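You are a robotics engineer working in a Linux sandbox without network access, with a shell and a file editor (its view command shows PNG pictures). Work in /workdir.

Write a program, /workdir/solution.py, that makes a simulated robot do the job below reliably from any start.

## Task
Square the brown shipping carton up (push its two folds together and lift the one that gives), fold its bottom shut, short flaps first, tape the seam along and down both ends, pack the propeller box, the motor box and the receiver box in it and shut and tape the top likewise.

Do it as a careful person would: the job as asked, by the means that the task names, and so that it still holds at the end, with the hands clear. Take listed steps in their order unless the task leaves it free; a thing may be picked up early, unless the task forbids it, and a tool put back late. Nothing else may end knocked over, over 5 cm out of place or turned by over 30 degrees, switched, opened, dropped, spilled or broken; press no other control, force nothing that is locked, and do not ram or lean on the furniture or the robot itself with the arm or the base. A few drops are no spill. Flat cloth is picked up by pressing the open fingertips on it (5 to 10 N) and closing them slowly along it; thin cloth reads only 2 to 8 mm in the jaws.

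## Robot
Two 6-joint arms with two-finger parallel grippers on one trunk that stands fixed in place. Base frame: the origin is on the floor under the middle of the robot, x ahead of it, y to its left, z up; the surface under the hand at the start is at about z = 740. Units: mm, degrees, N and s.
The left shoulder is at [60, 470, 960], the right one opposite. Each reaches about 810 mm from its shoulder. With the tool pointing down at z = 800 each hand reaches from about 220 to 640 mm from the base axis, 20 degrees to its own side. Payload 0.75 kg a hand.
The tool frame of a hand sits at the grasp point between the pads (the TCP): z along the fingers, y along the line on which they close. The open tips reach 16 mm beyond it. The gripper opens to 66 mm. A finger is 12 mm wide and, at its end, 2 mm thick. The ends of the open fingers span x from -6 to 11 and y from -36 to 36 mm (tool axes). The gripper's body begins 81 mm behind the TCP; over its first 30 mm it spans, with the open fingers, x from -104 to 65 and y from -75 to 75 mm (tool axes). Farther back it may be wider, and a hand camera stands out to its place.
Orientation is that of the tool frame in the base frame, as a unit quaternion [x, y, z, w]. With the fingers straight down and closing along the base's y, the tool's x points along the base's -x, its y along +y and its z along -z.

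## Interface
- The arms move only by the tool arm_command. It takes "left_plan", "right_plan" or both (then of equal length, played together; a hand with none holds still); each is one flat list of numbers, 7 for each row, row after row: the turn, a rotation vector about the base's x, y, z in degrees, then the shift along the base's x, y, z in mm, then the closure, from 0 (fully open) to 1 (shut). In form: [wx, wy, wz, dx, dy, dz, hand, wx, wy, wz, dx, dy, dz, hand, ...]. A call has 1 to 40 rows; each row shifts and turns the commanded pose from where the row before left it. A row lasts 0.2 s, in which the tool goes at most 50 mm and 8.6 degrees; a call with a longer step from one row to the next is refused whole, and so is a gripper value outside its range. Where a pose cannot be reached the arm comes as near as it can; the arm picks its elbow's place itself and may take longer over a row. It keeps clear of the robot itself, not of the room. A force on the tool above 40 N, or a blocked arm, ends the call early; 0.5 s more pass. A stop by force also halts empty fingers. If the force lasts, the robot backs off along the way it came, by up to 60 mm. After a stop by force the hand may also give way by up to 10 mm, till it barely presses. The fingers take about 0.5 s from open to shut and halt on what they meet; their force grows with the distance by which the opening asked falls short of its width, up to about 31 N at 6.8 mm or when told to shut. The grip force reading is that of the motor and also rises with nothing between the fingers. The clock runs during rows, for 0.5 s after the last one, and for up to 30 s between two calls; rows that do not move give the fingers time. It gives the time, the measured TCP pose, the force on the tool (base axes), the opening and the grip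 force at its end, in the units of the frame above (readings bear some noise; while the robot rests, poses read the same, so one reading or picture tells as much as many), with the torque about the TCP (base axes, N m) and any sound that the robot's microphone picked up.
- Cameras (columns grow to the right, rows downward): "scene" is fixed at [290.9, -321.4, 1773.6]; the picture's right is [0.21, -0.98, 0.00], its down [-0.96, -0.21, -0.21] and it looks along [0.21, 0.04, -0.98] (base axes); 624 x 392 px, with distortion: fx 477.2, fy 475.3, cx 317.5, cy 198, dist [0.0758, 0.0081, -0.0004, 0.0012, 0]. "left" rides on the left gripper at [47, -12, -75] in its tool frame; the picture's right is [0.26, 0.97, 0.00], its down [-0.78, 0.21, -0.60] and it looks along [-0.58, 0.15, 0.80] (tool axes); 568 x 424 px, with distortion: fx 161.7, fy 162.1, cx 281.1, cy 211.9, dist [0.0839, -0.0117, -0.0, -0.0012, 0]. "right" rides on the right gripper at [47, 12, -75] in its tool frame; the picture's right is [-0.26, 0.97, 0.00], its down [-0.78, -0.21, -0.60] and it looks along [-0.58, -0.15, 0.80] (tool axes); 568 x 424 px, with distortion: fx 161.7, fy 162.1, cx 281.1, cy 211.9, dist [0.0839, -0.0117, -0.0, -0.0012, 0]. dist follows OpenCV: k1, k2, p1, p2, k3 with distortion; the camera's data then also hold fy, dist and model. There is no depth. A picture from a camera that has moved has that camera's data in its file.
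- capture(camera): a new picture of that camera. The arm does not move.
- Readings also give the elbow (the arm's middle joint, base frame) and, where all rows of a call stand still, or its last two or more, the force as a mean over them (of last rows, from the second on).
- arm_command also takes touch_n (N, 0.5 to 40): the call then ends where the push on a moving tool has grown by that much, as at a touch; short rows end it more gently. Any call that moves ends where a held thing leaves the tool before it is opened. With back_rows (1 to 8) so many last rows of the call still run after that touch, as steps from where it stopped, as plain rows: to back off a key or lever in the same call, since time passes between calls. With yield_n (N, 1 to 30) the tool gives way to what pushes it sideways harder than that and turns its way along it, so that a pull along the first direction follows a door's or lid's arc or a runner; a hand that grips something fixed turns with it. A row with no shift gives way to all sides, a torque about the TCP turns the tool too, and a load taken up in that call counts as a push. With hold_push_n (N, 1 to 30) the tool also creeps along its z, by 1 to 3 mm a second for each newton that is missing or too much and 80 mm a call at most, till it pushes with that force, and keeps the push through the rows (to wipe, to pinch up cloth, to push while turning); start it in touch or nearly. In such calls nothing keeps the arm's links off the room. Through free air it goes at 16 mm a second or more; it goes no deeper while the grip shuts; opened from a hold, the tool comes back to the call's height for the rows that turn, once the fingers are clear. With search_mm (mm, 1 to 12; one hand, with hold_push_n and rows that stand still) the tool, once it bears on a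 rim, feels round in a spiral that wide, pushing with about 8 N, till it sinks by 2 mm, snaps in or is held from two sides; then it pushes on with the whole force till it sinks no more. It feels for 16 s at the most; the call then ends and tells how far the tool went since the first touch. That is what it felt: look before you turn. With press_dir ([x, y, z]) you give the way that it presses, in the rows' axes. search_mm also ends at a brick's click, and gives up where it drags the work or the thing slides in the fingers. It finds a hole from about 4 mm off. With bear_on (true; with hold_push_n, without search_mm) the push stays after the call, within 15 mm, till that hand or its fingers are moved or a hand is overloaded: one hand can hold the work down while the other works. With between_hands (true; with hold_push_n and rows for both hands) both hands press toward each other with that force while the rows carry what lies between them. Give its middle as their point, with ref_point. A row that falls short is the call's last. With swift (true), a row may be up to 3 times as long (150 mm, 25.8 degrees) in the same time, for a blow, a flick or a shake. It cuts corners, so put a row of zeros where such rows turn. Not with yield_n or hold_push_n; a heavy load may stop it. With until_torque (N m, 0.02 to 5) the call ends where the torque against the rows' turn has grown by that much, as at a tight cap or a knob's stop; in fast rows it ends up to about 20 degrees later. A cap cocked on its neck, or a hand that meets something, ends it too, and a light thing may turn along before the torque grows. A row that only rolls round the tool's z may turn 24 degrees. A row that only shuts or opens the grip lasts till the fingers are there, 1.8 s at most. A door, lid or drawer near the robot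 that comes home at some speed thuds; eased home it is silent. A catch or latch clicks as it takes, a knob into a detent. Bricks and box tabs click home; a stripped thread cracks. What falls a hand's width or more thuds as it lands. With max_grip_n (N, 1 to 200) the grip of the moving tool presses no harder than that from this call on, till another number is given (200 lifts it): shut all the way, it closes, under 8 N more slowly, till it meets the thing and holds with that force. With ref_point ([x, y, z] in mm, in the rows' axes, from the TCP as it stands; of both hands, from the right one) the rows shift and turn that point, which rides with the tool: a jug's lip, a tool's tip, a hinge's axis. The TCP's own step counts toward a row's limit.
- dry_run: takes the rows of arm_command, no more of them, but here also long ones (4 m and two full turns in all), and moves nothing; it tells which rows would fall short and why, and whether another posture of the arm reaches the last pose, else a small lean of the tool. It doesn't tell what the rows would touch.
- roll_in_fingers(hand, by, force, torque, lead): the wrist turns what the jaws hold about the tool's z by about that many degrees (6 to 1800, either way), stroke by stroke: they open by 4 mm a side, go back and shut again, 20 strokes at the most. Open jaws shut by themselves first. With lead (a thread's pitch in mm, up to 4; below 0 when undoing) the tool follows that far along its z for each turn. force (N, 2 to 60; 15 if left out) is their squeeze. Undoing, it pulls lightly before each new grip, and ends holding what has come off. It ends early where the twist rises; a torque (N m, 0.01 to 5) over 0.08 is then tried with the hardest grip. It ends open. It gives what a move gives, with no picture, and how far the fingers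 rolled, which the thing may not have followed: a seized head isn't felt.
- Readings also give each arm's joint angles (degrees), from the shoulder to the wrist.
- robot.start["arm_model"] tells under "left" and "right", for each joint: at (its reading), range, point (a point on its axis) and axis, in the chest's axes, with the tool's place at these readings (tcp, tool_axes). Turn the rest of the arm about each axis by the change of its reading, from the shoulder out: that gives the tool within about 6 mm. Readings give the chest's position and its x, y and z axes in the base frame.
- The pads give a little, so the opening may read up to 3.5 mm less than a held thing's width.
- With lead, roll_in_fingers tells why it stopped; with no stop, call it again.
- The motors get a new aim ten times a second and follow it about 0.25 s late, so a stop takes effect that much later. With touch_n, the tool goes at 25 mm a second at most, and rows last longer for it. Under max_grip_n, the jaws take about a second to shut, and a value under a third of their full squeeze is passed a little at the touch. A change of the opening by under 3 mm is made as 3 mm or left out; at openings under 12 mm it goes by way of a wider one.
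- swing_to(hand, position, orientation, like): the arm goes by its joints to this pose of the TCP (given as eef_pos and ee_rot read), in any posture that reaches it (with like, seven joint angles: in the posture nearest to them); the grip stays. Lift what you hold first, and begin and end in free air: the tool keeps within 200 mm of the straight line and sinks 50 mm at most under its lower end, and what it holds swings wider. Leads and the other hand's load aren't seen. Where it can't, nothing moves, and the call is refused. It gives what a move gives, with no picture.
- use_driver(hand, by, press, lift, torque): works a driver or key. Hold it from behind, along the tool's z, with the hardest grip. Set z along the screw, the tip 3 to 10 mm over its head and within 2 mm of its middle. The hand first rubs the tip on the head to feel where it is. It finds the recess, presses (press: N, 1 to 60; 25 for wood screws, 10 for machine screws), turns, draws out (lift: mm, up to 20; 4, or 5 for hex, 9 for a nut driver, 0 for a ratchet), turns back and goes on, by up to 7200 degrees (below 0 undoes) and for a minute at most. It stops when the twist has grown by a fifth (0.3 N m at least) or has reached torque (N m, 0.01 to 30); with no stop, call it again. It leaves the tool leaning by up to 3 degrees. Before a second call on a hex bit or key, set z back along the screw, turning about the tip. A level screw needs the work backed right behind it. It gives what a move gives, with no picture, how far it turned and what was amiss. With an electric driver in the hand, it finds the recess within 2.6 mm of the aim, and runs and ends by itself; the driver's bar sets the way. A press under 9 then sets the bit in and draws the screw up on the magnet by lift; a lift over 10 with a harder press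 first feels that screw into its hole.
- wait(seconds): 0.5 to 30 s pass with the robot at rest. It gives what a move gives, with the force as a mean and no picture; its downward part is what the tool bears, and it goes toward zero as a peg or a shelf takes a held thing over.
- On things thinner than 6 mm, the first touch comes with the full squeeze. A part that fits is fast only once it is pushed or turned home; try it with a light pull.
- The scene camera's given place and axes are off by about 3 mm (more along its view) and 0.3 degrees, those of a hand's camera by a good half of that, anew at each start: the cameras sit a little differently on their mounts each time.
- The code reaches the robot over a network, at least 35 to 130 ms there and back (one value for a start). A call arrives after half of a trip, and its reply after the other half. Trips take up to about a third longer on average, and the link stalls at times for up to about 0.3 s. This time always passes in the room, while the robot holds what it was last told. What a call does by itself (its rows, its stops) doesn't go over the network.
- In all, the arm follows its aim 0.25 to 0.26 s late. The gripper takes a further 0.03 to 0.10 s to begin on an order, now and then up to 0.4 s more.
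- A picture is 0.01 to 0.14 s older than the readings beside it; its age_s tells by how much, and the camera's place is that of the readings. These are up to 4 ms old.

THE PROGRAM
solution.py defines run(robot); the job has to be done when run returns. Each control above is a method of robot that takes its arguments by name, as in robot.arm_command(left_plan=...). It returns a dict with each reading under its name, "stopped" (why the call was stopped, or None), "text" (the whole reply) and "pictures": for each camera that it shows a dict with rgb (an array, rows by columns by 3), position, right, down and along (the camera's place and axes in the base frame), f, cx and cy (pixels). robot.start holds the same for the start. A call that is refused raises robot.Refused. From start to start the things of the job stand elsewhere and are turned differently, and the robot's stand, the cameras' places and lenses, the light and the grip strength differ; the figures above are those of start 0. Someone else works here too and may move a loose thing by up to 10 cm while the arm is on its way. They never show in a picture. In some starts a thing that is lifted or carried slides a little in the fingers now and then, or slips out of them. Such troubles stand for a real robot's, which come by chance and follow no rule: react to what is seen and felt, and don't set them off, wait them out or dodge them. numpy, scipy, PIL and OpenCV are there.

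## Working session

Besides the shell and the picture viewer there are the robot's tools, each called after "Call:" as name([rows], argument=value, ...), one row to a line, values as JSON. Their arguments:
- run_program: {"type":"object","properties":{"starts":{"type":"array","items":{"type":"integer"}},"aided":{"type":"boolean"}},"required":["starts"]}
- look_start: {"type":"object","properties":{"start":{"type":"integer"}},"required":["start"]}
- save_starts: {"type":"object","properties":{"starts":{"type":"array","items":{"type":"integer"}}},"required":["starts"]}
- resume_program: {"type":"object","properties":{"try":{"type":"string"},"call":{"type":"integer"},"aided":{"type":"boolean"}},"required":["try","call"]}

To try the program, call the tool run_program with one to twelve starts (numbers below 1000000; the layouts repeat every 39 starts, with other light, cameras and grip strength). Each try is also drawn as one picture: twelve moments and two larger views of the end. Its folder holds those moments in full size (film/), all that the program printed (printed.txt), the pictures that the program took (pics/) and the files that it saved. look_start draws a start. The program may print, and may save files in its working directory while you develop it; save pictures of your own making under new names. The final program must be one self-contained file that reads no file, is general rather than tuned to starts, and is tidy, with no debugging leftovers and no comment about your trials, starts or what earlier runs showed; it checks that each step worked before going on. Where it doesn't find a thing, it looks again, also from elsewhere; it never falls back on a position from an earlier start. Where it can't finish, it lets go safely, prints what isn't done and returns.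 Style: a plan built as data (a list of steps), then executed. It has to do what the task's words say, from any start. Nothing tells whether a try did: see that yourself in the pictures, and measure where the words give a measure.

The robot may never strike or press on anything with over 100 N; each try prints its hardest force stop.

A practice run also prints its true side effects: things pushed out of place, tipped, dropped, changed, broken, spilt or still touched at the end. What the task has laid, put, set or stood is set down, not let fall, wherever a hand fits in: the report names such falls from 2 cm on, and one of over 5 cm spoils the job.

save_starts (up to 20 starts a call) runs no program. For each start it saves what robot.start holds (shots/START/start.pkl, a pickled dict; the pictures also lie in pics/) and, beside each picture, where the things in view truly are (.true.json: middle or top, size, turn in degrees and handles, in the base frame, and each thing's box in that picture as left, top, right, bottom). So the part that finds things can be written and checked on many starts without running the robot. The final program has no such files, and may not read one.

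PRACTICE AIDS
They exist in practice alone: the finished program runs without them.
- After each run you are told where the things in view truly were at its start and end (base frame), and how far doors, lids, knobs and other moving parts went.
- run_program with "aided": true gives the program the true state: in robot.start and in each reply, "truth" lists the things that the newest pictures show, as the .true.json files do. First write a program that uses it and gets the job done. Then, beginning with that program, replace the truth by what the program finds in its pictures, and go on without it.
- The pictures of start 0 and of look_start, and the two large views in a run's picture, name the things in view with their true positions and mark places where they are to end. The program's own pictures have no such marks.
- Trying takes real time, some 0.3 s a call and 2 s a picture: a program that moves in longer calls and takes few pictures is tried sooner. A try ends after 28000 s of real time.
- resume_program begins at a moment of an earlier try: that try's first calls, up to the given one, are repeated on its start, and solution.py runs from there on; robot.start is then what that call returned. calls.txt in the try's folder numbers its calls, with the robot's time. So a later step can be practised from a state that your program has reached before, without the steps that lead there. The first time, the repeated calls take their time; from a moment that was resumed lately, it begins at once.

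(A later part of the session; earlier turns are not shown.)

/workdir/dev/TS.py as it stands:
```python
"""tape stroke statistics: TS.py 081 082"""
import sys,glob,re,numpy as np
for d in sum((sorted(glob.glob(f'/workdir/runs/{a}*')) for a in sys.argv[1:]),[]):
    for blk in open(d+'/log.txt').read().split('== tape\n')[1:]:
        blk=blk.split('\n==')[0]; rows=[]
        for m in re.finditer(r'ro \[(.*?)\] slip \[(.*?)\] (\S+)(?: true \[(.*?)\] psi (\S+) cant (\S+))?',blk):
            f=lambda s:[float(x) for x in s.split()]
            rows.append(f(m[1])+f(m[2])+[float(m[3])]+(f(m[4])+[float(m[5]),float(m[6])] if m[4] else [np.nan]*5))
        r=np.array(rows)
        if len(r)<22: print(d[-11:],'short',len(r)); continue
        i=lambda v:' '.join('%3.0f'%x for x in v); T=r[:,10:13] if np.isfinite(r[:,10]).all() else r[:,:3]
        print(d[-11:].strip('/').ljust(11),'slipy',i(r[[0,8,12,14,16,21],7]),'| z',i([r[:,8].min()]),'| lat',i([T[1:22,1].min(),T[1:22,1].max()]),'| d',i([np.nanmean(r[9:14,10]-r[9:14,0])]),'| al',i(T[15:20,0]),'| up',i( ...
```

Call:
run_program(starts=[6,4,22,10,11,13,15,16,17,18], aided=true)

```text
start 6: the program ran to its end; ended at 840 s after 473 calls; force stops 0; side effects: none; picture: runs/085_start6/film.png
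truly, at the start (base frame, mm): propeller box middle [485.0, 119.0, 757.0], turned 67.0 degrees; brown shipping carton inside top [456.0, -125.0, 828.0], turned -123.0 degrees; motor box middle [343.0, 237.0, 760.0], turned 54.0 degrees; receiver box middle [508.0, 262.0, 755.0], turned -89.0 degrees; brown shipping carton back bottom flap middle [322.0, -240.0, 752.0], turned to 0.0 degrees (shut 90.0, open 0.0); brown shipping carton front bottom flap middle [415.0, -98.0, 742.0], turned to 0.0 degrees (shut 90.0, open 0.0); brown shipping carton back wall middle [400.0, -292.0, 752.0], turned to 178.0 degrees (shut 90.0, open 0.0); brown shipping carton left bottom flap middle [437.0, -71.0, 749.0], turned to 0.0 degrees (shut 90.0, open 0.0); brown shipping carton left wall middle [513.0, -120.0, 749.0], turned to 2.0 degrees (shut 90.0, open 0.0); brown shipping carton back top flap middle [479.0, -343.0, 752.0], turned to 0.0 degrees (shut 90.0, open 0.0); brown shipping carton front top flap middle [572.0, -201.0, 742.0], turned to 0.0 degrees (shut 90.0, open 0.0); brown shipping carton left top flap middle [588.0, -170.0, 749.0], turned to 0.0 degrees (shut 90.0, open 0.0)
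truly, at the end (base frame, mm): brown shipping carton middle [391.0, -17.0, 792.0], turned -20.0 degrees; brown shipping carton back wall middle [338.0, -182.0, 792.0], turned to 92.2 degrees (shut 90.0, open 0.0); brown shipping carton back top flap middle [353.0, -142.0, 843.0], turned to 90.1 degrees (shut 90.0, open 0.0); red tape gun middle [505.0, -547.0, 769.0], turned 27.0 degrees; brown shipping carton right top flap middle [438.0, -128.0, 837.0], turned to 93.1 degrees (shut 90.0, open 0.0); brown shipping carton left top flap middle [291.0, -71.0, 835.0], turned to 96.0 degrees (shut 90.0, open 0.0)
truly, parts that move: brown shipping carton back bottom flap turns from 90 (shut) to 0 (open) degrees: 0 at the start, -61.7 to 90.4 on the way, 90 at the end; brown shipping carton front bottom flap turns from 90 (shut) to 0 (open) degrees: 0 at the start, -7.2 to 90.3 on the way, 90 at the end; brown shipping carton back wall turns from 90 (shut) to 0 (open) degrees: 178 at the start, 45 to 178 on the way, 92.2 at the end; brown shipping carton left bottom flap turns from 90 (shut) to 0 (open) degrees: 0 at the start, -1.3 to 156.8 on the way, 89.8 at the end; brown shipping carton left wall turns from 90 (shut) to 0 (open) degrees: 2 at the start, 2 to 135 on the way, 87.8 at the end; brown shipping carton back top flap turns from 90 (shut) to 0 (open) degrees: 0 at the start, -65.4 to 90.4 on the way, 90.1 at the end; brown shipping carton front top flap turns from 90 (shut) to 0 (open) degrees: 0 at the start, -63.1 to 90.4 on the way, 90.4 at the end; brown shipping carton left top flap turns from 90 (shut) to 0 (open) degrees: 0 at the start, -1.3 to 163.5 on the way, 96 at the end

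start 4: the program ran to its end; ended at 818 s after 469 calls; force stops 0; side effects: none; picture: runs/085_start4/film.png
truly, at the start (base frame, mm): brown shipping carton middle [358.0, -122.0, 742.0], turned -87.0 degrees; propeller box middle [416.0, 124.0, 757.0], turned -74.0 degrees; brown shipping carton inside top [314.0, -124.0, 828.0], turned -87.0 degrees; motor box middle [606.0, 73.0, 760.0], turned 113.0 degrees; receiver box middle [527.0, 243.0, 755.0], turned 96.0 degrees; brown shipping carton left bottom flap middle [267.0, -91.0, 749.0], turned to 0.0 degrees (shut 90.0, open 0.0); brown shipping carton front bottom flap middle [265.0, -126.0, 742.0], turned to 0.0 degrees (shut 90.0, open 0.0); brown shipping carton left wall middle [357.0, -87.0, 749.0], turned to 2.0 degrees (shut 90.0, open 0.0); brown shipping carton back bottom flap middle [272.0, -296.0, 752.0], turned to 0.0 degrees (shut 90.0, open 0.0); brown shipping carton back wall middle [366.0, -292.0, 752.0], turned to 178.0 degrees (shut 90.0, open 0.0); brown shipping carton left top flap middle [447.0, -83.0, 749.0], turned to 0.0 degrees (shut 90.0, open 0.0); brown shipping carton front top flap middle [452.0, -118.0, 742.0], turned to 0.0 degrees (shut 90.0, open 0.0); brown shipping carton back top flap middle [460.0, -287.0, 752.0], turned to 0.0 degrees (shut 90.0, open 0.0)
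truly, at the end (base frame, mm): brown shipping carton middle [389.0, -18.0, 792.0], turned -19.0 degrees; brown shipping carton back wall middle [337.0, -184.0, 792.0], turned to 92.3 degrees (shut 90.0, open 0.0); brown shipping carton back top flap middle [352.0, -143.0, 843.0], turned to 90.1 degrees (shut 90.0, open 0.0); brown shipping carton right top flap middle [437.0, -128.0, 837.0], turned to 93.2 degrees (shut 90.0, open 0.0); brown shipping carton left top flap middle [289.0, -73.0, 836.0], turned to 94.6 degrees (shut 90.0, open 0.0); brown shipping carton back bottom flap middle [352.0, -143.0, 742.0], turned to 90.0 degrees (shut 90.0, open 0.0)
truly, parts that move: brown shipping carton left bottom flap turns from 90 (shut) to 0 (open) degrees: 0 at the start, -1.7 to 158.7 on the way, 89.8 at the end; brown shipping carton front bottom flap turns from 90 (shut) to 0 (open) degrees: 0 at the start, -8.5 to 90.3 on the way, 90 at the end; brown shipping carton left wall turns from 90 (shut) to 0 (open) degrees: 2 at the start, 2 to 135 on the way, 87.7 at the end; brown shipping carton back bottom flap turns from 90 (shut) to 0 (open) degrees: 0 at the start, -63.4 to 90.4 on the way, 90 at the end; brown shipping carton back wall turns from 90 (shut) to 0 (open) degrees: 178 at the start, 45 to 178 on the way, 92.3 at the end; brown shipping carton left top flap turns from 90 (shut) to 0 (open) degrees: 0 at the start, -1.3 to 161.2 on the way, 94.6 at the end; brown shipping carton front top flap turns from 90 (shut) to 0 (open) degrees: 0 at the start, -64.1 to 90.4 on the way, 90.4 at the end; brown shipping carton back top flap turns from 90 (shut) to 0 (open) degrees: 0 at the start, -63.1 to 90.4 on the way, 90.1 at the end

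start 22: the program ran to its end; ended at 293 s after 158 calls; force stops 2, the hardest at 40 N; side effects: none; picture: runs/085_start22/film.png
truly, at the start (base frame, mm): brown shipping carton middle [336.0, -79.0, 742.0], turned -102.0 degrees; propeller box middle [423.0, 168.0, 757.0], turned 67.0 degrees; brown shipping carton inside top [292.0, -70.0, 828.0], turned -102.0 degrees; motor box middle [226.0, 160.0, 760.0], turned -127.0 degrees; receiver box middle [558.0, 172.0, 755.0], turned -63.0 degrees; red tape gun middle [475.0, -531.0, 769.0], turned -15.0 degrees; brown shipping carton right top flap middle [383.0, -298.0, 745.0], turned to -0.0 degrees (shut 90.0, open 0.0); brown shipping carton back top flap middle [394.0, -264.0, 752.0], turned to 0.0 degrees (shut 90.0, open 0.0); brown shipping carton right wall middle [295.0, -280.0, 745.0], turned to 2.0 degrees (shut 90.0, open 0.0); brown shipping carton back wall middle [302.0, -245.0, 752.0], turned to 178.0 degrees (shut 90.0, open 0.0); brown shipping carton left wall middle [343.0, -45.0, 749.0], turned to 2.0 degrees (shut 90.0, open 0.0); brown shipping carton left bottom flap middle [255.0, -27.0, 749.0], turned to 0.0 degrees (shut 90.0, open 0.0); brown shipping carton left top flap middle [431.0, -63.0, 749.0], turned to 0.0 degrees (shut 90.0, open 0.0); brown shipping carton front bottom flap middle [244.0, -60.0, 742.0], turned to 0.0 degrees (shut 90.0, open 0.0); brown shipping carton back bottom flap middle [210.0, -227.0, 752.0], turned to 0.0 degrees (shut 90.0, open 0.0); brown shipping carton front top flap middle [428.0, -98.0, 742.0], turned to 0.0 degrees (shut 90.0, open 0.0)
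truly, at the end (base frame, mm): brown shipping carton middle [405.0, 21.0, 742.0], turned -88.0 degrees; propeller box middle [451.0, 280.0, 757.0], turned 180.0 degrees; brown shipping carton inside top [361.0, 20.0, 828.0], turned -88.0 degrees; motor box middle [323.0, 284.0, 760.0], turned 0.0 degrees; receiver box middle [587.0, 275.0, 755.0], turned -1.0 degrees; red tape gun middle [475.0, -531.0, 769.0], turned -15.0 degrees; brown shipping carton right bottom flap middle [321.0, -186.0, 745.0], turned to -0.0 degrees (shut 90.0, open 0.0); brown shipping carton back bottom flap middle [316.0, -151.0, 751.0], turned to 0.3 degrees (shut 90.0, open 0.0)
truly, parts that move: brown shipping carton right top flap turns from 90 (shut) to 0 (open) degrees: -0 at the start, -0 to -0 on the way, -0 at the end; brown shipping carton back top flap turns from 90 (shut) to 0 (open) degrees: 0 at the start, 0 to 0 on the way, -0 at the end; brown shipping carton right wall turns from 90 (shut) to 0 (open) degrees: 2 at the start, 2 to 2 on the way, 2 at the end; brown shipping carton back wall turns from 90 (shut) to 0 (open) degrees: 178 at the start, 178 to 178 on the way, 178 at the end; brown shipping carton left wall turns from 90 (shut) to 0 (open) degrees: 2 at the start, 2 to 2 on the way, 2 at the end; brown shipping carton left bottom flap turns from 90 (shut) to 0 (open) degrees: 0 at the start, 0 to 0 on the way, 0 at the end; brown shipping carton left top flap turns from 90 (shut) to 0 (open) degrees: 0 at the start, 0 to 0 on the way, 0 at the end; brown shipping carton front bottom flap turns from 90 (shut) to 0 (open) degrees: 0 at the start, 0 to 0 on the way, 0 at the end

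start 10: the program ran to its end; ended at 787 s after 448 calls; force stops 0; side effects: none; picture: runs/085_start10/film.png
truly, at the start (base frame, mm): brown shipping carton middle [385.0, -105.0, 742.0], turned -90.0 degrees; propeller box middle [390.0, 145.0, 757.0], turned -94.0 degrees; brown shipping carton inside top [340.0, -105.0, 828.0], turned -90.0 degrees; motor box middle [300.0, 200.0, 760.0], turned 53.0 degrees; receiver box middle [486.0, 185.0, 755.0], turned -112.0 degrees; brown shipping carton left bottom flap middle [295.0, -70.0, 749.0], turned to 0.0 degrees (shut 90.0, open 0.0); brown shipping carton front bottom flap middle [291.0, -105.0, 742.0], turned to 0.0 degrees (shut 90.0, open 0.0); brown shipping carton left wall middle [385.0, -70.0, 749.0], turned to 2.0 degrees (shut 90.0, open 0.0); brown shipping carton back bottom flap middle [291.0, -275.0, 752.0], turned to 0.0 degrees (shut 90.0, open 0.0); brown shipping carton back wall middle [385.0, -275.0, 752.0], turned to 178.0 degrees (shut 90.0, open 0.0); brown shipping carton left top flap middle [475.0, -70.0, 749.0], turned to 0.0 degrees (shut 90.0, open 0.0); brown shipping carton front top flap middle [479.0, -105.0, 742.0], turned to 0.0 degrees (shut 90.0, open 0.0); brown shipping carton back top flap middle [479.0, -275.0, 752.0], turned to 0.0 degrees (shut 90.0, open 0.0)
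truly, at the end (base frame, mm): brown shipping carton middle [391.0, -25.0, 792.0], turned -20.0 degrees; red tape gun middle [403.0, -541.0, 769.0], turned 12.0 degrees; brown shipping carton back wall middle [337.0, -190.0, 792.0], turned to 92.3 degrees (shut 90.0, open 0.0); brown shipping carton back top flap middle [352.0, -150.0, 843.0], turned to 90.1 degrees (shut 90.0, open 0.0); brown shipping carton right top flap middle [437.0, -136.0, 837.0], turned to 93.0 degrees (shut 90.0, open 0.0); brown shipping carton left top flap middle [290.0, -79.0, 836.0], turned to 94.5 degrees (shut 90.0, open 0.0)
truly, parts that move: brown shipping carton left bottom flap turns from 90 (shut) to 0 (open) degrees: 0 at the start, -1.4 to 157.7 on the way, 89.8 at the end; brown shipping carton front bottom flap turns from 90 (shut) to 0 (open) degrees: 0 at the start, -6.7 to 90.3 on the way, 90 at the end; brown shipping carton left wall turns from 90 (shut) to 0 (open) degrees: 2 at the start, 2 to 135 on the way, 87.7 at the end; brown shipping carton back bottom flap turns from 90 (shut) to 0 (open) degrees: 0 at the start, -64 to 90.4 on the way, 90 at the end; brown shipping carton back wall turns from 90 (shut) to 0 (open) degrees: 178 at the start, 45 to 178 on the way, 92.3 at the end; brown shipping carton left top flap turns from 90 (shut) to 0 (open) degrees: 0 at the start, -1.3 to 161.2 on the way, 94.5 at the end; brown shipping carton front top flap turns from 90 (shut) to 0 (open) degrees: 0 at the start, -65.2 to 90.4 on the way, 90.4 at the end; brown shipping carton back top flap turns from 90 (shut) to 0 (open) degrees: 0 at the start, -64.6 to 90.4 on the way, 90.1 at the end

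start 11: the program ran to its end; ended at 815 s after 462 calls; force stops 0; side effects: none; picture: runs/085_start11/film.png
truly, at the start (base frame, mm): brown shipping carton middle [385.0, -155.0, 742.0], turned -90.0 degrees; propeller box middle [352.0, 101.0, 757.0], turned -176.0 degrees; brown shipping carton inside top [340.0, -155.0, 828.0], turned -90.0 degrees; motor box middle [560.0, 49.0, 760.0], turned -13.0 degrees; receiver box middle [532.0, 158.0, 755.0], turned -23.0 degrees; brown shipping carton back wall middle [385.0, -325.0, 752.0], turned to 178.0 degrees (shut 90.0, open 0.0); brown shipping carton back bottom flap middle [291.0, -325.0, 752.0], turned to 0.0 degrees (shut 90.0, open 0.0); brown shipping carton front bottom flap middle [291.0, -155.0, 742.0], turned to 0.0 degrees (shut 90.0, open 0.0); brown shipping carton left wall middle [385.0, -120.0, 749.0], turned to 2.0 degrees (shut 90.0, open 0.0); brown shipping carton left bottom flap middle [295.0, -120.0, 749.0], turned to 0.0 degrees (shut 90.0, open 0.0); brown shipping carton back top flap middle [479.0, -325.0, 752.0], turned to 0.0 degrees (shut 90.0, open 0.0); brown shipping carton front top flap middle [479.0, -155.0, 742.0], turned to 0.0 degrees (shut 90.0, open 0.0); brown shipping carton left top flap middle [475.0, -120.0, 749.0], turned to 0.0 degrees (shut 90.0, open 0.0)
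truly, at the end (base frame, mm): brown shipping carton middle [393.0, -19.0, 792.0], turned -19.0 degrees; red tape gun middle [405.0, -595.0, 769.0], turned 11.0 degrees; brown shipping carton back wall middle [342.0, -185.0, 792.0], turned to 92.2 degrees (shut 90.0, open 0.0); brown shipping carton back top flap middle [356.0, -145.0, 843.0], turned to 90.2 degrees (shut 90.0, open 0.0); brown shipping carton left top flap middle [294.0, -75.0, 836.0], turned to 94.3 degrees (shut 90.0, open 0.0); brown shipping carton right top flap middle [441.0, -130.0, 837.0], turned to 93.2 degrees (shut 90.0, open 0.0)
truly, parts that move: brown shipping carton back wall turns from 90 (shut) to 0 (open) degrees: 178 at the start, 45 to 178 on the way, 92.2 at the end; brown shipping carton back bottom flap turns from 90 (shut) to 0 (open) degrees: 0 at the start, -62.6 to 90.4 on the way, 90 at the end; brown shipping carton front bottom flap turns from 90 (shut) to 0 (open) degrees: 0 at the start, -7.3 to 90.4 on the way, 90 at the end; brown shipping carton left wall turns from 90 (shut) to 0 (open) degrees: 2 at the start, 2 to 135 on the way, 87.8 at the end; brown shipping carton left bottom flap turns from 90 (shut) to 0 (open) degrees: 0 at the start, -1.4 to 158.6 on the way, 89.8 at the end; brown shipping carton back top flap turns from 90 (shut) to 0 (open) degrees: 0 at the start, -63.3 to 90.4 on the way, 90.2 at the end; brown shipping carton front top flap turns from 90 (shut) to 0 (open) degrees: 0 at the start, -62.4 to 90.4 on the way, 90.4 at the end; brown shipping carton left top flap turns from 90 (shut) to 0 (open) degrees: 0 at the start, -1.3 to 160.8 on the way, 94.3 at the end

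start 13: the program ran to its end; ended at 879 s after 477 calls; force stops 0; side effects: none; picture: runs/085_start13/film.png
truly, at the start (base frame, mm): propeller box middle [380.0, 19.0, 757.0], turned 176.0 degrees; brown shipping carton inside top [390.0, -155.0, 828.0], turned -90.0 degrees; motor box middle [617.0, 86.0, 760.0], turned -80.0 degrees; receiver box middle [528.0, 121.0, 755.0], turned 110.0 degrees; brown shipping carton front bottom flap middle [341.0, -155.0, 742.0], turned to 0.0 degrees (shut 90.0, open 0.0); brown shipping carton left bottom flap middle [345.0, -120.0, 749.0], turned to 0.0 degrees (shut 90.0, open 0.0); brown shipping carton left wall middle [435.0, -120.0, 749.0], turned to 2.0 degrees (shut 90.0, open 0.0); brown shipping carton back bottom flap middle [341.0, -325.0, 752.0], turned to 0.0 degrees (shut 90.0, open 0.0); brown shipping carton back wall middle [435.0, -325.0, 752.0], turned to 178.0 degrees (shut 90.0, open 0.0); brown shipping carton left top flap middle [525.0, -120.0, 749.0], turned to 0.0 degrees (shut 90.0, open 0.0); brown shipping carton front top flap middle [529.0, -155.0, 742.0], turned to 0.0 degrees (shut 90.0, open 0.0); brown shipping carton back top flap middle [529.0, -325.0, 752.0], turned to 0.0 degrees (shut 90.0, open 0.0)
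truly, at the end (base frame, mm): brown shipping carton middle [388.0, -23.0, 792.0], turned -20.0 degrees; brown shipping carton back wall middle [336.0, -189.0, 792.0], turned to 92.3 degrees (shut 90.0, open 0.0); brown shipping carton back top flap middle [351.0, -148.0, 843.0], turned to 90.2 degrees (shut 90.0, open 0.0); red tape gun middle [461.0, -592.0, 769.0], turned 11.0 degrees; brown shipping carton left top flap middle [289.0, -78.0, 836.0], turned to 93.6 degrees (shut 90.0, open 0.0); brown shipping carton right top flap middle [436.0, -134.0, 837.0], turned to 93.3 degrees (shut 90.0, open 0.0)
truly, parts that move: brown shipping carton front bottom flap turns from 90 (shut) to 0 (open) degrees: 0 at the start, -7.5 to 90.3 on the way, 90 at the end; brown shipping carton left bottom flap turns from 90 (shut) to 0 (open) degrees: 0 at the start, -1.7 to 157.7 on the way, 89.8 at the end; brown shipping carton left wall turns from 90 (shut) to 0 (open) degrees: 2 at the start, 2 to 135 on the way, 87.7 at the end; brown shipping carton back bottom flap turns from 90 (shut) to 0 (open) degrees: 0 at the start, -62.1 to 90.4 on the way, 90 at the end; brown shipping carton back wall turns from 90 (shut) to 0 (open) degrees: 178 at the start, 45 to 178 on the way, 92.3 at the end; brown shipping carton left top flap turns from 90 (shut) to 0 (open) degrees: 0 at the start, -1.3 to 159.3 on the way, 93.6 at the end; brown shipping carton front top flap turns from 90 (shut) to 0 (open) degrees: 0 at the start, -62.2 to 90.4 on the way, 90.4 at the end; brown shipping carton back top flap turns from 90 (shut) to 0 (open) degrees: 0 at the start, -62.5 to 90.5 on the way, 90.2 at the end

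start 15: the program ran to its end; ended at 850 s after 464 calls; force stops 0; side effects: none; picture: runs/085_start15/film.png
truly, at the start (base frame, mm): propeller box middle [469.0, 169.0, 757.0], turned -21.0 degrees; brown shipping carton inside top [467.0, -213.0, 828.0], turned -111.0 degrees; motor box middle [322.0, -17.0, 760.0], turned 43.0 degrees; receiver box middle [492.0, 5.0, 755.0], turned -28.0 degrees; brown shipping carton back bottom flap middle [359.0, -353.0, 752.0], turned to 0.0 degrees (shut 90.0, open 0.0); brown shipping carton right bottom flap middle [350.0, -387.0, 745.0], turned to -0.0 degrees (shut 90.0, open 0.0); brown shipping carton front bottom flap middle [421.0, -195.0, 742.0], turned to 0.0 degrees (shut 90.0, open 0.0); brown shipping carton left bottom flap middle [438.0, -163.0, 749.0], turned to 0.0 degrees (shut 90.0, open 0.0); brown shipping carton back wall middle [447.0, -387.0, 752.0], turned to 178.0 degrees (shut 90.0, open 0.0); brown shipping carton left wall middle [521.0, -196.0, 749.0], turned to 2.0 degrees (shut 90.0, open 0.0); brown shipping carton back top flap middle [534.0, -421.0, 752.0], turned to 0.0 degrees (shut 90.0, open 0.0); brown shipping carton front top flap middle [596.0, -263.0, 742.0], turned to 0.0 degrees (shut 90.0, open 0.0); brown shipping carton left top flap middle [605.0, -229.0, 749.0], turned to 0.0 degrees (shut 90.0, open 0.0)
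truly, at the end (base frame, mm): brown shipping carton middle [389.0, -19.0, 792.0], turned -18.0 degrees; brown shipping carton back wall middle [341.0, -185.0, 792.0], turned to 92.3 degrees (shut 90.0, open 0.0); brown shipping carton back top flap middle [354.0, -144.0, 843.0], turned to 90.1 degrees (shut 90.0, open 0.0); brown shipping carton left top flap middle [291.0, -76.0, 835.0], turned to 95.0 degrees (shut 90.0, open 0.0); brown shipping carton right top flap middle [439.0, -128.0, 837.0], turned to 93.5 degrees (shut 90.0, open 0.0); red tape gun middle [505.0, -603.0, 769.0], turned 0.0 degrees
truly, parts that move: brown shipping carton back bottom flap turns from 90 (shut) to 0 (open) degrees: 0 at the start, -62.9 to 90.4 on the way, 90 at the end; brown shipping carton right bottom flap turns from 90 (shut) to 0 (open) degrees: -0 at the start, -0 to 158.4 on the way, 89.8 at the end; brown shipping carton front bottom flap turns from 90 (shut) to 0 (open) degrees: 0 at the start, -7.6 to 90.3 on the way, 90 at the end; brown shipping carton left bottom flap turns from 90 (shut) to 0 (open) degrees: 0 at the start, -0.1 to 156.3 on the way, 89.8 at the end; brown shipping carton back wall turns from 90 (shut) to 0 (open) degrees: 178 at the start, 45 to 178 on the way, 92.3 at the end; brown shipping carton left wall turns from 90 (shut) to 0 (open) degrees: 2 at the start, 2 to 135 on the way, 87.7 at the end; brown shipping carton back top flap turns from 90 (shut) to 0 (open) degrees: 0 at the start, -61.9 to 90.4 on the way, 90.1 at the end; brown shipping carton front top flap turns from 90 (shut) to 0 (open) degrees: 0 at the start, -61.5 to 90.4 on the way, 90.4 at the end

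start 16: the program ran to its end; ended at 1477 s after 568 calls; force stops 0; side effects: none; picture: runs/085_start16/film.png
truly, at the start (base frame, mm): brown shipping carton middle [445.0, -147.0, 742.0], turned -95.0 degrees; propeller box middle [420.0, 72.0, 757.0], turned 91.0 degrees; brown shipping carton inside top [401.0, -143.0, 828.0], turned -95.0 degrees; motor box middle [560.0, 254.0, 760.0], turned 120.0 degrees; receiver box middle [617.0, 50.0, 755.0], turned 80.0 degrees; brown shipping carton left bottom flap middle [359.0, -104.0, 749.0], turned to 0.0 degrees (shut 90.0, open 0.0); brown shipping carton front bottom flap middle [352.0, -139.0, 742.0], turned to 0.0 degrees (shut 90.0, open 0.0); brown shipping carton left wall middle [448.0, -112.0, 749.0], turned to 2.0 degrees (shut 90.0, open 0.0); brown shipping carton back bottom flap middle [338.0, -308.0, 752.0], turned to 0.0 degrees (shut 90.0, open 0.0); brown shipping carton back wall middle [431.0, -316.0, 752.0], turned to 178.0 degrees (shut 90.0, open 0.0); brown shipping carton left top flap middle [538.0, -119.0, 749.0], turned to 0.0 degrees (shut 90.0, open 0.0); brown shipping carton front top flap middle [539.0, -155.0, 742.0], turned to 0.0 degrees (shut 90.0, open 0.0); brown shipping carton back top flap middle [525.0, -324.0, 752.0], turned to 0.0 degrees (shut 90.0, open 0.0)
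truly, at the end (base frame, mm): brown shipping carton middle [390.0, 83.0, 792.0], turned -1.0 degrees; propeller box middle [383.0, 289.0, 757.0], turned 179.0 degrees; brown shipping carton inside top [389.0, -4.0, 748.0], turned -1.0 degrees; motor box middle [512.0, 286.0, 760.0], turned 180.0 degrees; receiver box middle [623.0, 343.0, 755.0], turned 178.0 degrees; brown shipping carton back top flap middle [394.0, -114.0, 879.0], turned to -32.5 degrees (shut 90.0, open 0.0); red tape gun middle [521.0, -569.0, 769.0], turned 15.0 degrees
truly, parts that move: brown shipping carton left bottom flap turns from 90 (shut) to 0 (open) degrees: 0 at the start, -0.4 to 152.8 on the way, 89.9 at the end; brown shipping carton front bottom flap turns from 90 (shut) to 0 (open) degrees: 0 at the start, -7.4 to 90.3 on the way, 90.2 at the end; brown shipping carton left wall turns from 90 (shut) to 0 (open) degrees: 2 at the start, 2 to 135 on the way, 87.7 at the end; brown shipping carton back bottom flap turns from 90 (shut) to 0 (open) degrees: 0 at the start, -57 to 90.4 on the way, 90 at the end; brown shipping carton back wall turns from 90 (shut) to 0 (open) degrees: 178 at the start, 45 to 178 on the way, 92.3 at the end; brown shipping carton left top flap turns from 90 (shut) to 0 (open) degrees: 0 at the start, -1.3 to 0 on the way, -1 at the end; brown shipping carton front top flap turns from 90 (shut) to 0 (open) degrees: 0 at the start, -67.5 to 1.3 on the way, -29.7 at the end; brown shipping carton back top flap turns from 90 (shut) to 0 (open) degrees: 0 at the start, -66.8 to 3.3 on the way, -32.5 at the end

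start 17: the program ran to its end; ended at 816 s after 471 calls; force stops 0; side effects: none; picture: runs/085_start17/film.png
truly, at the start (base frame, mm): brown shipping carton middle [466.0, -110.0, 742.0], turned -71.0 degrees; propeller box middle [450.0, 97.0, 757.0], turned 18.0 degrees; brown shipping carton inside top [424.0, -125.0, 828.0], turned -71.0 degrees; motor box middle [419.0, 249.0, 760.0], turned -151.0 degrees; receiver box middle [604.0, 183.0, 755.0], turned -37.0 degrees; brown shipping carton left bottom flap middle [370.0, -106.0, 749.0], turned to 0.0 degrees (shut 90.0, open 0.0); brown shipping carton front bottom flap middle [378.0, -141.0, 742.0], turned to 0.0 degrees (shut 90.0, open 0.0); brown shipping carton left wall middle [455.0, -77.0, 749.0], turned to 2.0 degrees (shut 90.0, open 0.0); brown shipping carton back bottom flap middle [433.0, -301.0, 752.0], turned to 0.0 degrees (shut 90.0, open 0.0); brown shipping carton back wall middle [521.0, -271.0, 752.0], turned to 178.0 degrees (shut 90.0, open 0.0); brown shipping carton left top flap middle [540.0, -48.0, 749.0], turned to 0.0 degrees (shut 90.0, open 0.0); brown shipping carton front top flap middle [555.0, -80.0, 742.0], turned to 0.0 degrees (shut 90.0, open 0.0); brown shipping carton back top flap middle [610.0, -241.0, 752.0], turned to 0.0 degrees (shut 90.0, open 0.0)
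truly, at the end (base frame, mm): brown shipping carton middle [424.0, -17.0, 792.0], turned -19.0 degrees; brown shipping carton back wall middle [374.0, -183.0, 792.0], turned to 92.3 degrees (shut 90.0, open 0.0); brown shipping carton back top flap middle [388.0, -143.0, 843.0], turned to 90.2 degrees (shut 90.0, open 0.0); brown shipping carton left top flap middle [325.0, -73.0, 835.0], turned to 95.3 degrees (shut 90.0, open 0.0); red tape gun middle [547.0, -519.0, 769.0], turned 22.0 degrees; brown shipping carton right top flap middle [473.0, -127.0, 837.0], turned to 93.1 degrees (shut 90.0, open 0.0)
truly, parts that move: brown shipping carton left bottom flap turns from 90 (shut) to 0 (open) degrees: 0 at the start, -1.7 to 158.5 on the way, 89.8 at the end; brown shipping carton front bottom flap turns from 90 (shut) to 0 (open) degrees: 0 at the start, -7.3 to 90.4 on the way, 90 at the end; brown shipping carton left wall turns from 90 (shut) to 0 (open) degrees: 2 at the start, 2 to 135 on the way, 87.7 at the end; brown shipping carton back bottom flap turns from 90 (shut) to 0 (open) degrees: 0 at the start, -57.1 to 90.4 on the way, 90 at the end; brown shipping carton back wall turns from 90 (shut) to 0 (open) degrees: 178 at the start, 45 to 178 on the way, 92.3 at the end; brown shipping carton left top flap turns from 90 (shut) to 0 (open) degrees: 0 at the start, -1.3 to 162.1 on the way, 95.3 at the end; brown shipping carton front top flap turns from 90 (shut) to 0 (open) degrees: 0 at the start, -65.4 to 90.4 on the way, 90.4 at the end; brown shipping carton back top flap turns from 90 (shut) to 0 (open) degrees: 0 at the start, -61.6 to 90.4 on the way, 90.2 at the end

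start 18: the program ran to its end; ended at 874 s after 486 calls; force stops 0; side effects: none; picture: runs/085_start18/film.png
truly, at the start (base frame, mm): brown shipping carton middle [421.0, -167.0, 742.0], turned -111.0 degrees; propeller box middle [399.0, 107.0, 757.0], turned 74.0 degrees; brown shipping carton inside top [379.0, -151.0, 828.0], turned -111.0 degrees; motor box middle [306.0, 102.0, 760.0], turned 93.0 degrees; receiver box middle [524.0, 64.0, 755.0], turned -119.0 degrees; brown shipping carton left bottom flap middle [350.0, -101.0, 749.0], turned to 0.0 degrees (shut 90.0, open 0.0); brown shipping carton back wall middle [359.0, -325.0, 752.0], turned to 178.0 degrees (shut 90.0, open 0.0); brown shipping carton back bottom flap middle [272.0, -291.0, 752.0], turned to 0.0 degrees (shut 90.0, open 0.0); brown shipping carton front bottom flap middle [334.0, -133.0, 742.0], turned to 0.0 degrees (shut 90.0, open 0.0); brown shipping carton left wall middle [434.0, -134.0, 749.0], turned to 2.0 degrees (shut 90.0, open 0.0); brown shipping carton back top flap middle [446.0, -359.0, 752.0], turned to 0.0 degrees (shut 90.0, open 0.0); brown shipping carton front top flap middle [508.0, -201.0, 742.0], turned to 0.0 degrees (shut 90.0, open 0.0); brown shipping carton left top flap middle [517.0, -167.0, 749.0], turned to 0.0 degrees (shut 90.0, open 0.0)
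truly, at the end (base frame, mm): brown shipping carton middle [389.0, -21.0, 792.0], turned -20.0 degrees; brown shipping carton back wall middle [336.0, -187.0, 792.0], turned to 92.2 degrees (shut 90.0, open 0.0); brown shipping carton back top flap middle [351.0, -146.0, 843.0], turned to 90.1 degrees (shut 90.0, open 0.0); brown shipping carton right top flap middle [436.0, -132.0, 837.0], turned to 93.4 degrees (shut 90.0, open 0.0); brown shipping carton left top flap middle [289.0, -76.0, 836.0], turned to 93.5 degrees (shut 90.0, open 0.0); brown shipping carton back bottom flap middle [351.0, -146.0, 742.0], turned to 90.0 degrees (shut 90.0, open 0.0); red tape gun middle [529.0, -593.0, 769.0], turned 26.0 degrees
truly, parts that move: brown shipping carton left bottom flap turns from 90 (shut) to 0 (open) degrees: 0 at the start, -1.4 to 158 on the way, 89.8 at the end; brown shipping carton back wall turns from 90 (shut) to 0 (open) degrees: 178 at the start, 45 to 178 on the way, 92.2 at the end; brown shipping carton back bottom flap turns from 90 (shut) to 0 (open) degrees: 0 at the start, -61.9 to 90.4 on the way, 90 at the end; brown shipping carton front bottom flap turns from 90 (shut) to 0 (open) degrees: 0 at the start, -6 to 90.4 on the way, 90 at the end; brown shipping carton left wall turns from 90 (shut) to 0 (open) degrees: 2 at the start, 2 to 135 on the way, 87.8 at the end; brown shipping carton back top flap turns from 90 (shut) to 0 (open) degrees: 0 at the start, -60.4 to 90.4 on the way, 90.1 at the end; brown shipping carton front top flap turns from 90 (shut) to 0 (open) degrees: 0 at the start, -61.2 to 90.4 on the way, 90.3 at the end; brown shipping carton left top flap turns from 90 (shut) to 0 (open) degrees: 0 at the start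, -1.3 to 159.3 on the way, 93.5 at the end
```

```bash
cd /workdir; dev/S 085 2>&1 | head -200; wc -l dev/*.py
```

```text
== 085_start10: ALL DONE [446 787s  [1.0, 1.0, 1.0 [1.0, 1.0, 1.0  0.51 1.0; 0.97 1.0; 0.93 1.0;
== 085_start11: ALL DONE [460 815s  [1.0, 1.0, 1.0 [1.0, 1.0, 1.0  0.0 1.0; 0.0 0.97; 0.89 1.0;
     set the boxes aside: the fingers missed the propeller box
== 085_start13: ALL DONE [475 878s  [1.0, 1.0, 1.0 [1.0, 1.0, 1.0  0.0 1.0; 1.01 1.0; 0.93 1.0;
== 085_start15: ALL DONE [462 850s  [1.0, 1.0, 1.0 [1.0, 1.0, 1.0  0.0 1.0; 0.28 0.99; 0.87 1.0;
== 085_start16: FAILED pack the receiver box [568 1477s  [1.0, 1.0, 1.0  0.0 0.0; 0.0 0.0; 0.0 0.0; 0.0 0.0; 0.0 0.0; 0.0 0.95;
     fold the bottom's short flaps: a hand does not bear on its flap
     pack the receiver box: the fingers came down on the receiver box
     pack the receiver box: the fingers came down on the receiver box
     pack the receiver box: the fingers came down on the receiver box
     pack the receiver box: the fingers came down on the receiver box
== 085_start17: ALL DONE [469 816s  [1.0, 1.0, 1.0 [1.0, 1.0, 1.0  0.0 1.0; 0.0 1.0; 0.81 1.0;
== 085_start18: ALL DONE [484 873s  [1.0, 1.0, 1.0 [1.0, 1.0, 1.0  0.59 1.0; 0.92 1.0; 0.87 1.0;
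== 085_start22: FAILED open the flat carton [158 293s  
     open the flat carton: the flap slipped off the finger
     open the flat carton: the flap slipped off the finger
     open the flat carton: stopped in row 2 (left hand): the force on the tool passed its limit at 40 N (the readings are from after th
     open the flat carton: the flap slipped off the finger
== 085_start4: ALL DONE [468 818s  [0.90, 1.0, 1.0 [0.84, 1.0, 1.0  0.52 1.0; 0.77 1.0; 0.98 1.0;
== 085_start6: ALL DONE [471 840s  [0.95, 1.0, 1.0 [1.0, 1.0, 1.0  0.0 1.0; 0.88 0.99; 0.89 1.0;
     8 dev/TE.py
    12 dev/TS.py
    30 dev/boxset.py
    12 dev/build.py
   273 dev/core.py
    12 dev/crop.py
   582 dev/eye.py
   513 dev/eye_080.py
   559 dev/eye_082.py
    29 dev/fric.py
    15 dev/geo.py
    14 dev/gun.py
  1064 dev/job.py
   456 dev/job_066.py
   543 dev/job_067.py
   721 dev/job_069.py
   776 dev/job_075.py
   778 dev/job_080.py
   983 dev/job_082.py
  1041 dev/job_083.py
    12 dev/lay.py
   161 dev/lib.py
   106 dev/mo.py
    10 dev/mont.py
    16 dev/ortho.py
    11 dev/pics.py
    18 dev/plan.py
   124 dev/rig.py
     3 dev/sol_dev.py
   108 dev/tp.py
  8990 total
```

```bash
cd /workdir; python3 dev/TS.py 085 2>&1 | head -80; ls runs | tail -12
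```

```text
085_start10 slipy   1   2   2   2   2   5 | z  -4 | lat -12   4 | d   9 | al 108 120 133 142 139 | up -42  11   4  -2 -16 -33 -48 | psi  26  27 | cut 2
085_start10 slipy   2   4   4   3   3  15 | z  -7 | lat  -6  13 | d   2 | al  98 111 136 132 132 | up -41  12  -6  -1 -18 -40 -55 | psi  27  29 | cut 2
085_start11 slipy   1   1   1   1   1   3 | z  -5 | lat -15   4 | d   9 | al 106 119 132 142 138 | up -41  10   5  -2 -17 -34 -47 | psi  27  27 | cut 2
085_start11 slipy   1   2   2   2   2   3 | z  -6 | lat  -2   5 | d   4 | al 101 115 129 140 134 | up -43  12   4  -1 -17 -31 -47 | psi  27  27 | cut 2
085_start13 slipy   2   2   2   2   2   7 | z  -6 | lat -10   2 | d  12 | al 113 127 138 147 140 | up -40  10   4  -2 -15 -36 -52 | psi  26  29 | cut 2
085_start13 slipy   1   2   2   2   2   6 | z  -6 | lat  -8   1 | d   3 | al 103 115 133 139 133 | up -40  11  -1  -4 -17 -38 -49 | psi  26  27 | cut 2
085_start15 slipy   2   2   2   2   2   8 | z  -5 | lat  -5   3 | d  11 | al 109 123 138 146 138 | up -41  10  -0  -4 -16 -36 -49 | psi  25  27 | cut 2
085_start15 slipy   3   3   5   7   8  24 | z  -7 | lat  -4  15 | d   6 | al 101 113 141 138 133 | up -41  12 -14  -8 -21 -44 -59 | psi  27  29 | cut 2
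085_start16 slipy   2   2   2   2   2   4 | z  -4 | lat -11   5 | d   9 | al 108 120 135 141 139 | up -43   9   4  -1 -16 -35 -52 | psi  24  28 | cut 3
085_start17 slipy   2   3   2   3   3   6 | z  -8 | lat -11   3 | d   8 | al 107 121 145 142 138 | up -49   9 -13  -2 -22 -43 -55 | psi  27  28 | cut 2
085_start17 slipy   1   1   2   2   2   2 | z  -6 | lat -12   3 | d   2 | al 104 118 134 137 132 | up -43  11  -0  -2 -17 -33 -50 | psi  25  28 | cut 2
085_start18 slipy   1   2   2   2   2   5 | z  -6 | lat  -9   2 | d  12 | al 110 124 142 144 139 | up -42   9  -5  -3 -21 -41 -50 | psi  27  27 | cut 2
085_start18 slipy   2   3   3   3   3  17 | z  -8 | lat -12  14 | d   5 | al 102 114 139 139 134 | up -44  13 -10  -5 -20 -46 -54 | psi  26  28 | cut 2
085_start4  slipy   2   2   3   3   3   7 | z  -5 | lat  -8   4 | d  12 | al 108 123 144 145 140 | up -42   9  -5  -4 -20 -35 -50 | psi  26  26 | cut 2
085_start4  slipy   1   1   2   2   2   2 | z  -6 | lat  -6   3 | d   5 | al  99 112 136 135 133 | up -42  11  -6  -5 -20 -34 -53 | psi  26  27 | cut 2
085_start6  slipy   3   3   3   5   7  12 | z -10 | lat -12   5 | d  10 | al 113 154 165 146 139 | up -45 -18 -28  -7 -24 -40 -54 | psi  26  27 | cut 2
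085_start6  slipy   2   2   2   2   2  15 | z  -8 | lat -12  11 | d   1 | al  96 110 138 136 133 | up -46  12 -10  -5 -26 -46 -59 | psi  27  29 | cut 2
083_start8
084_start22
085_start10
085_start11
085_start13
085_start15
085_start16
085_start17
085_start18
085_start22
085_start4
085_start6
```

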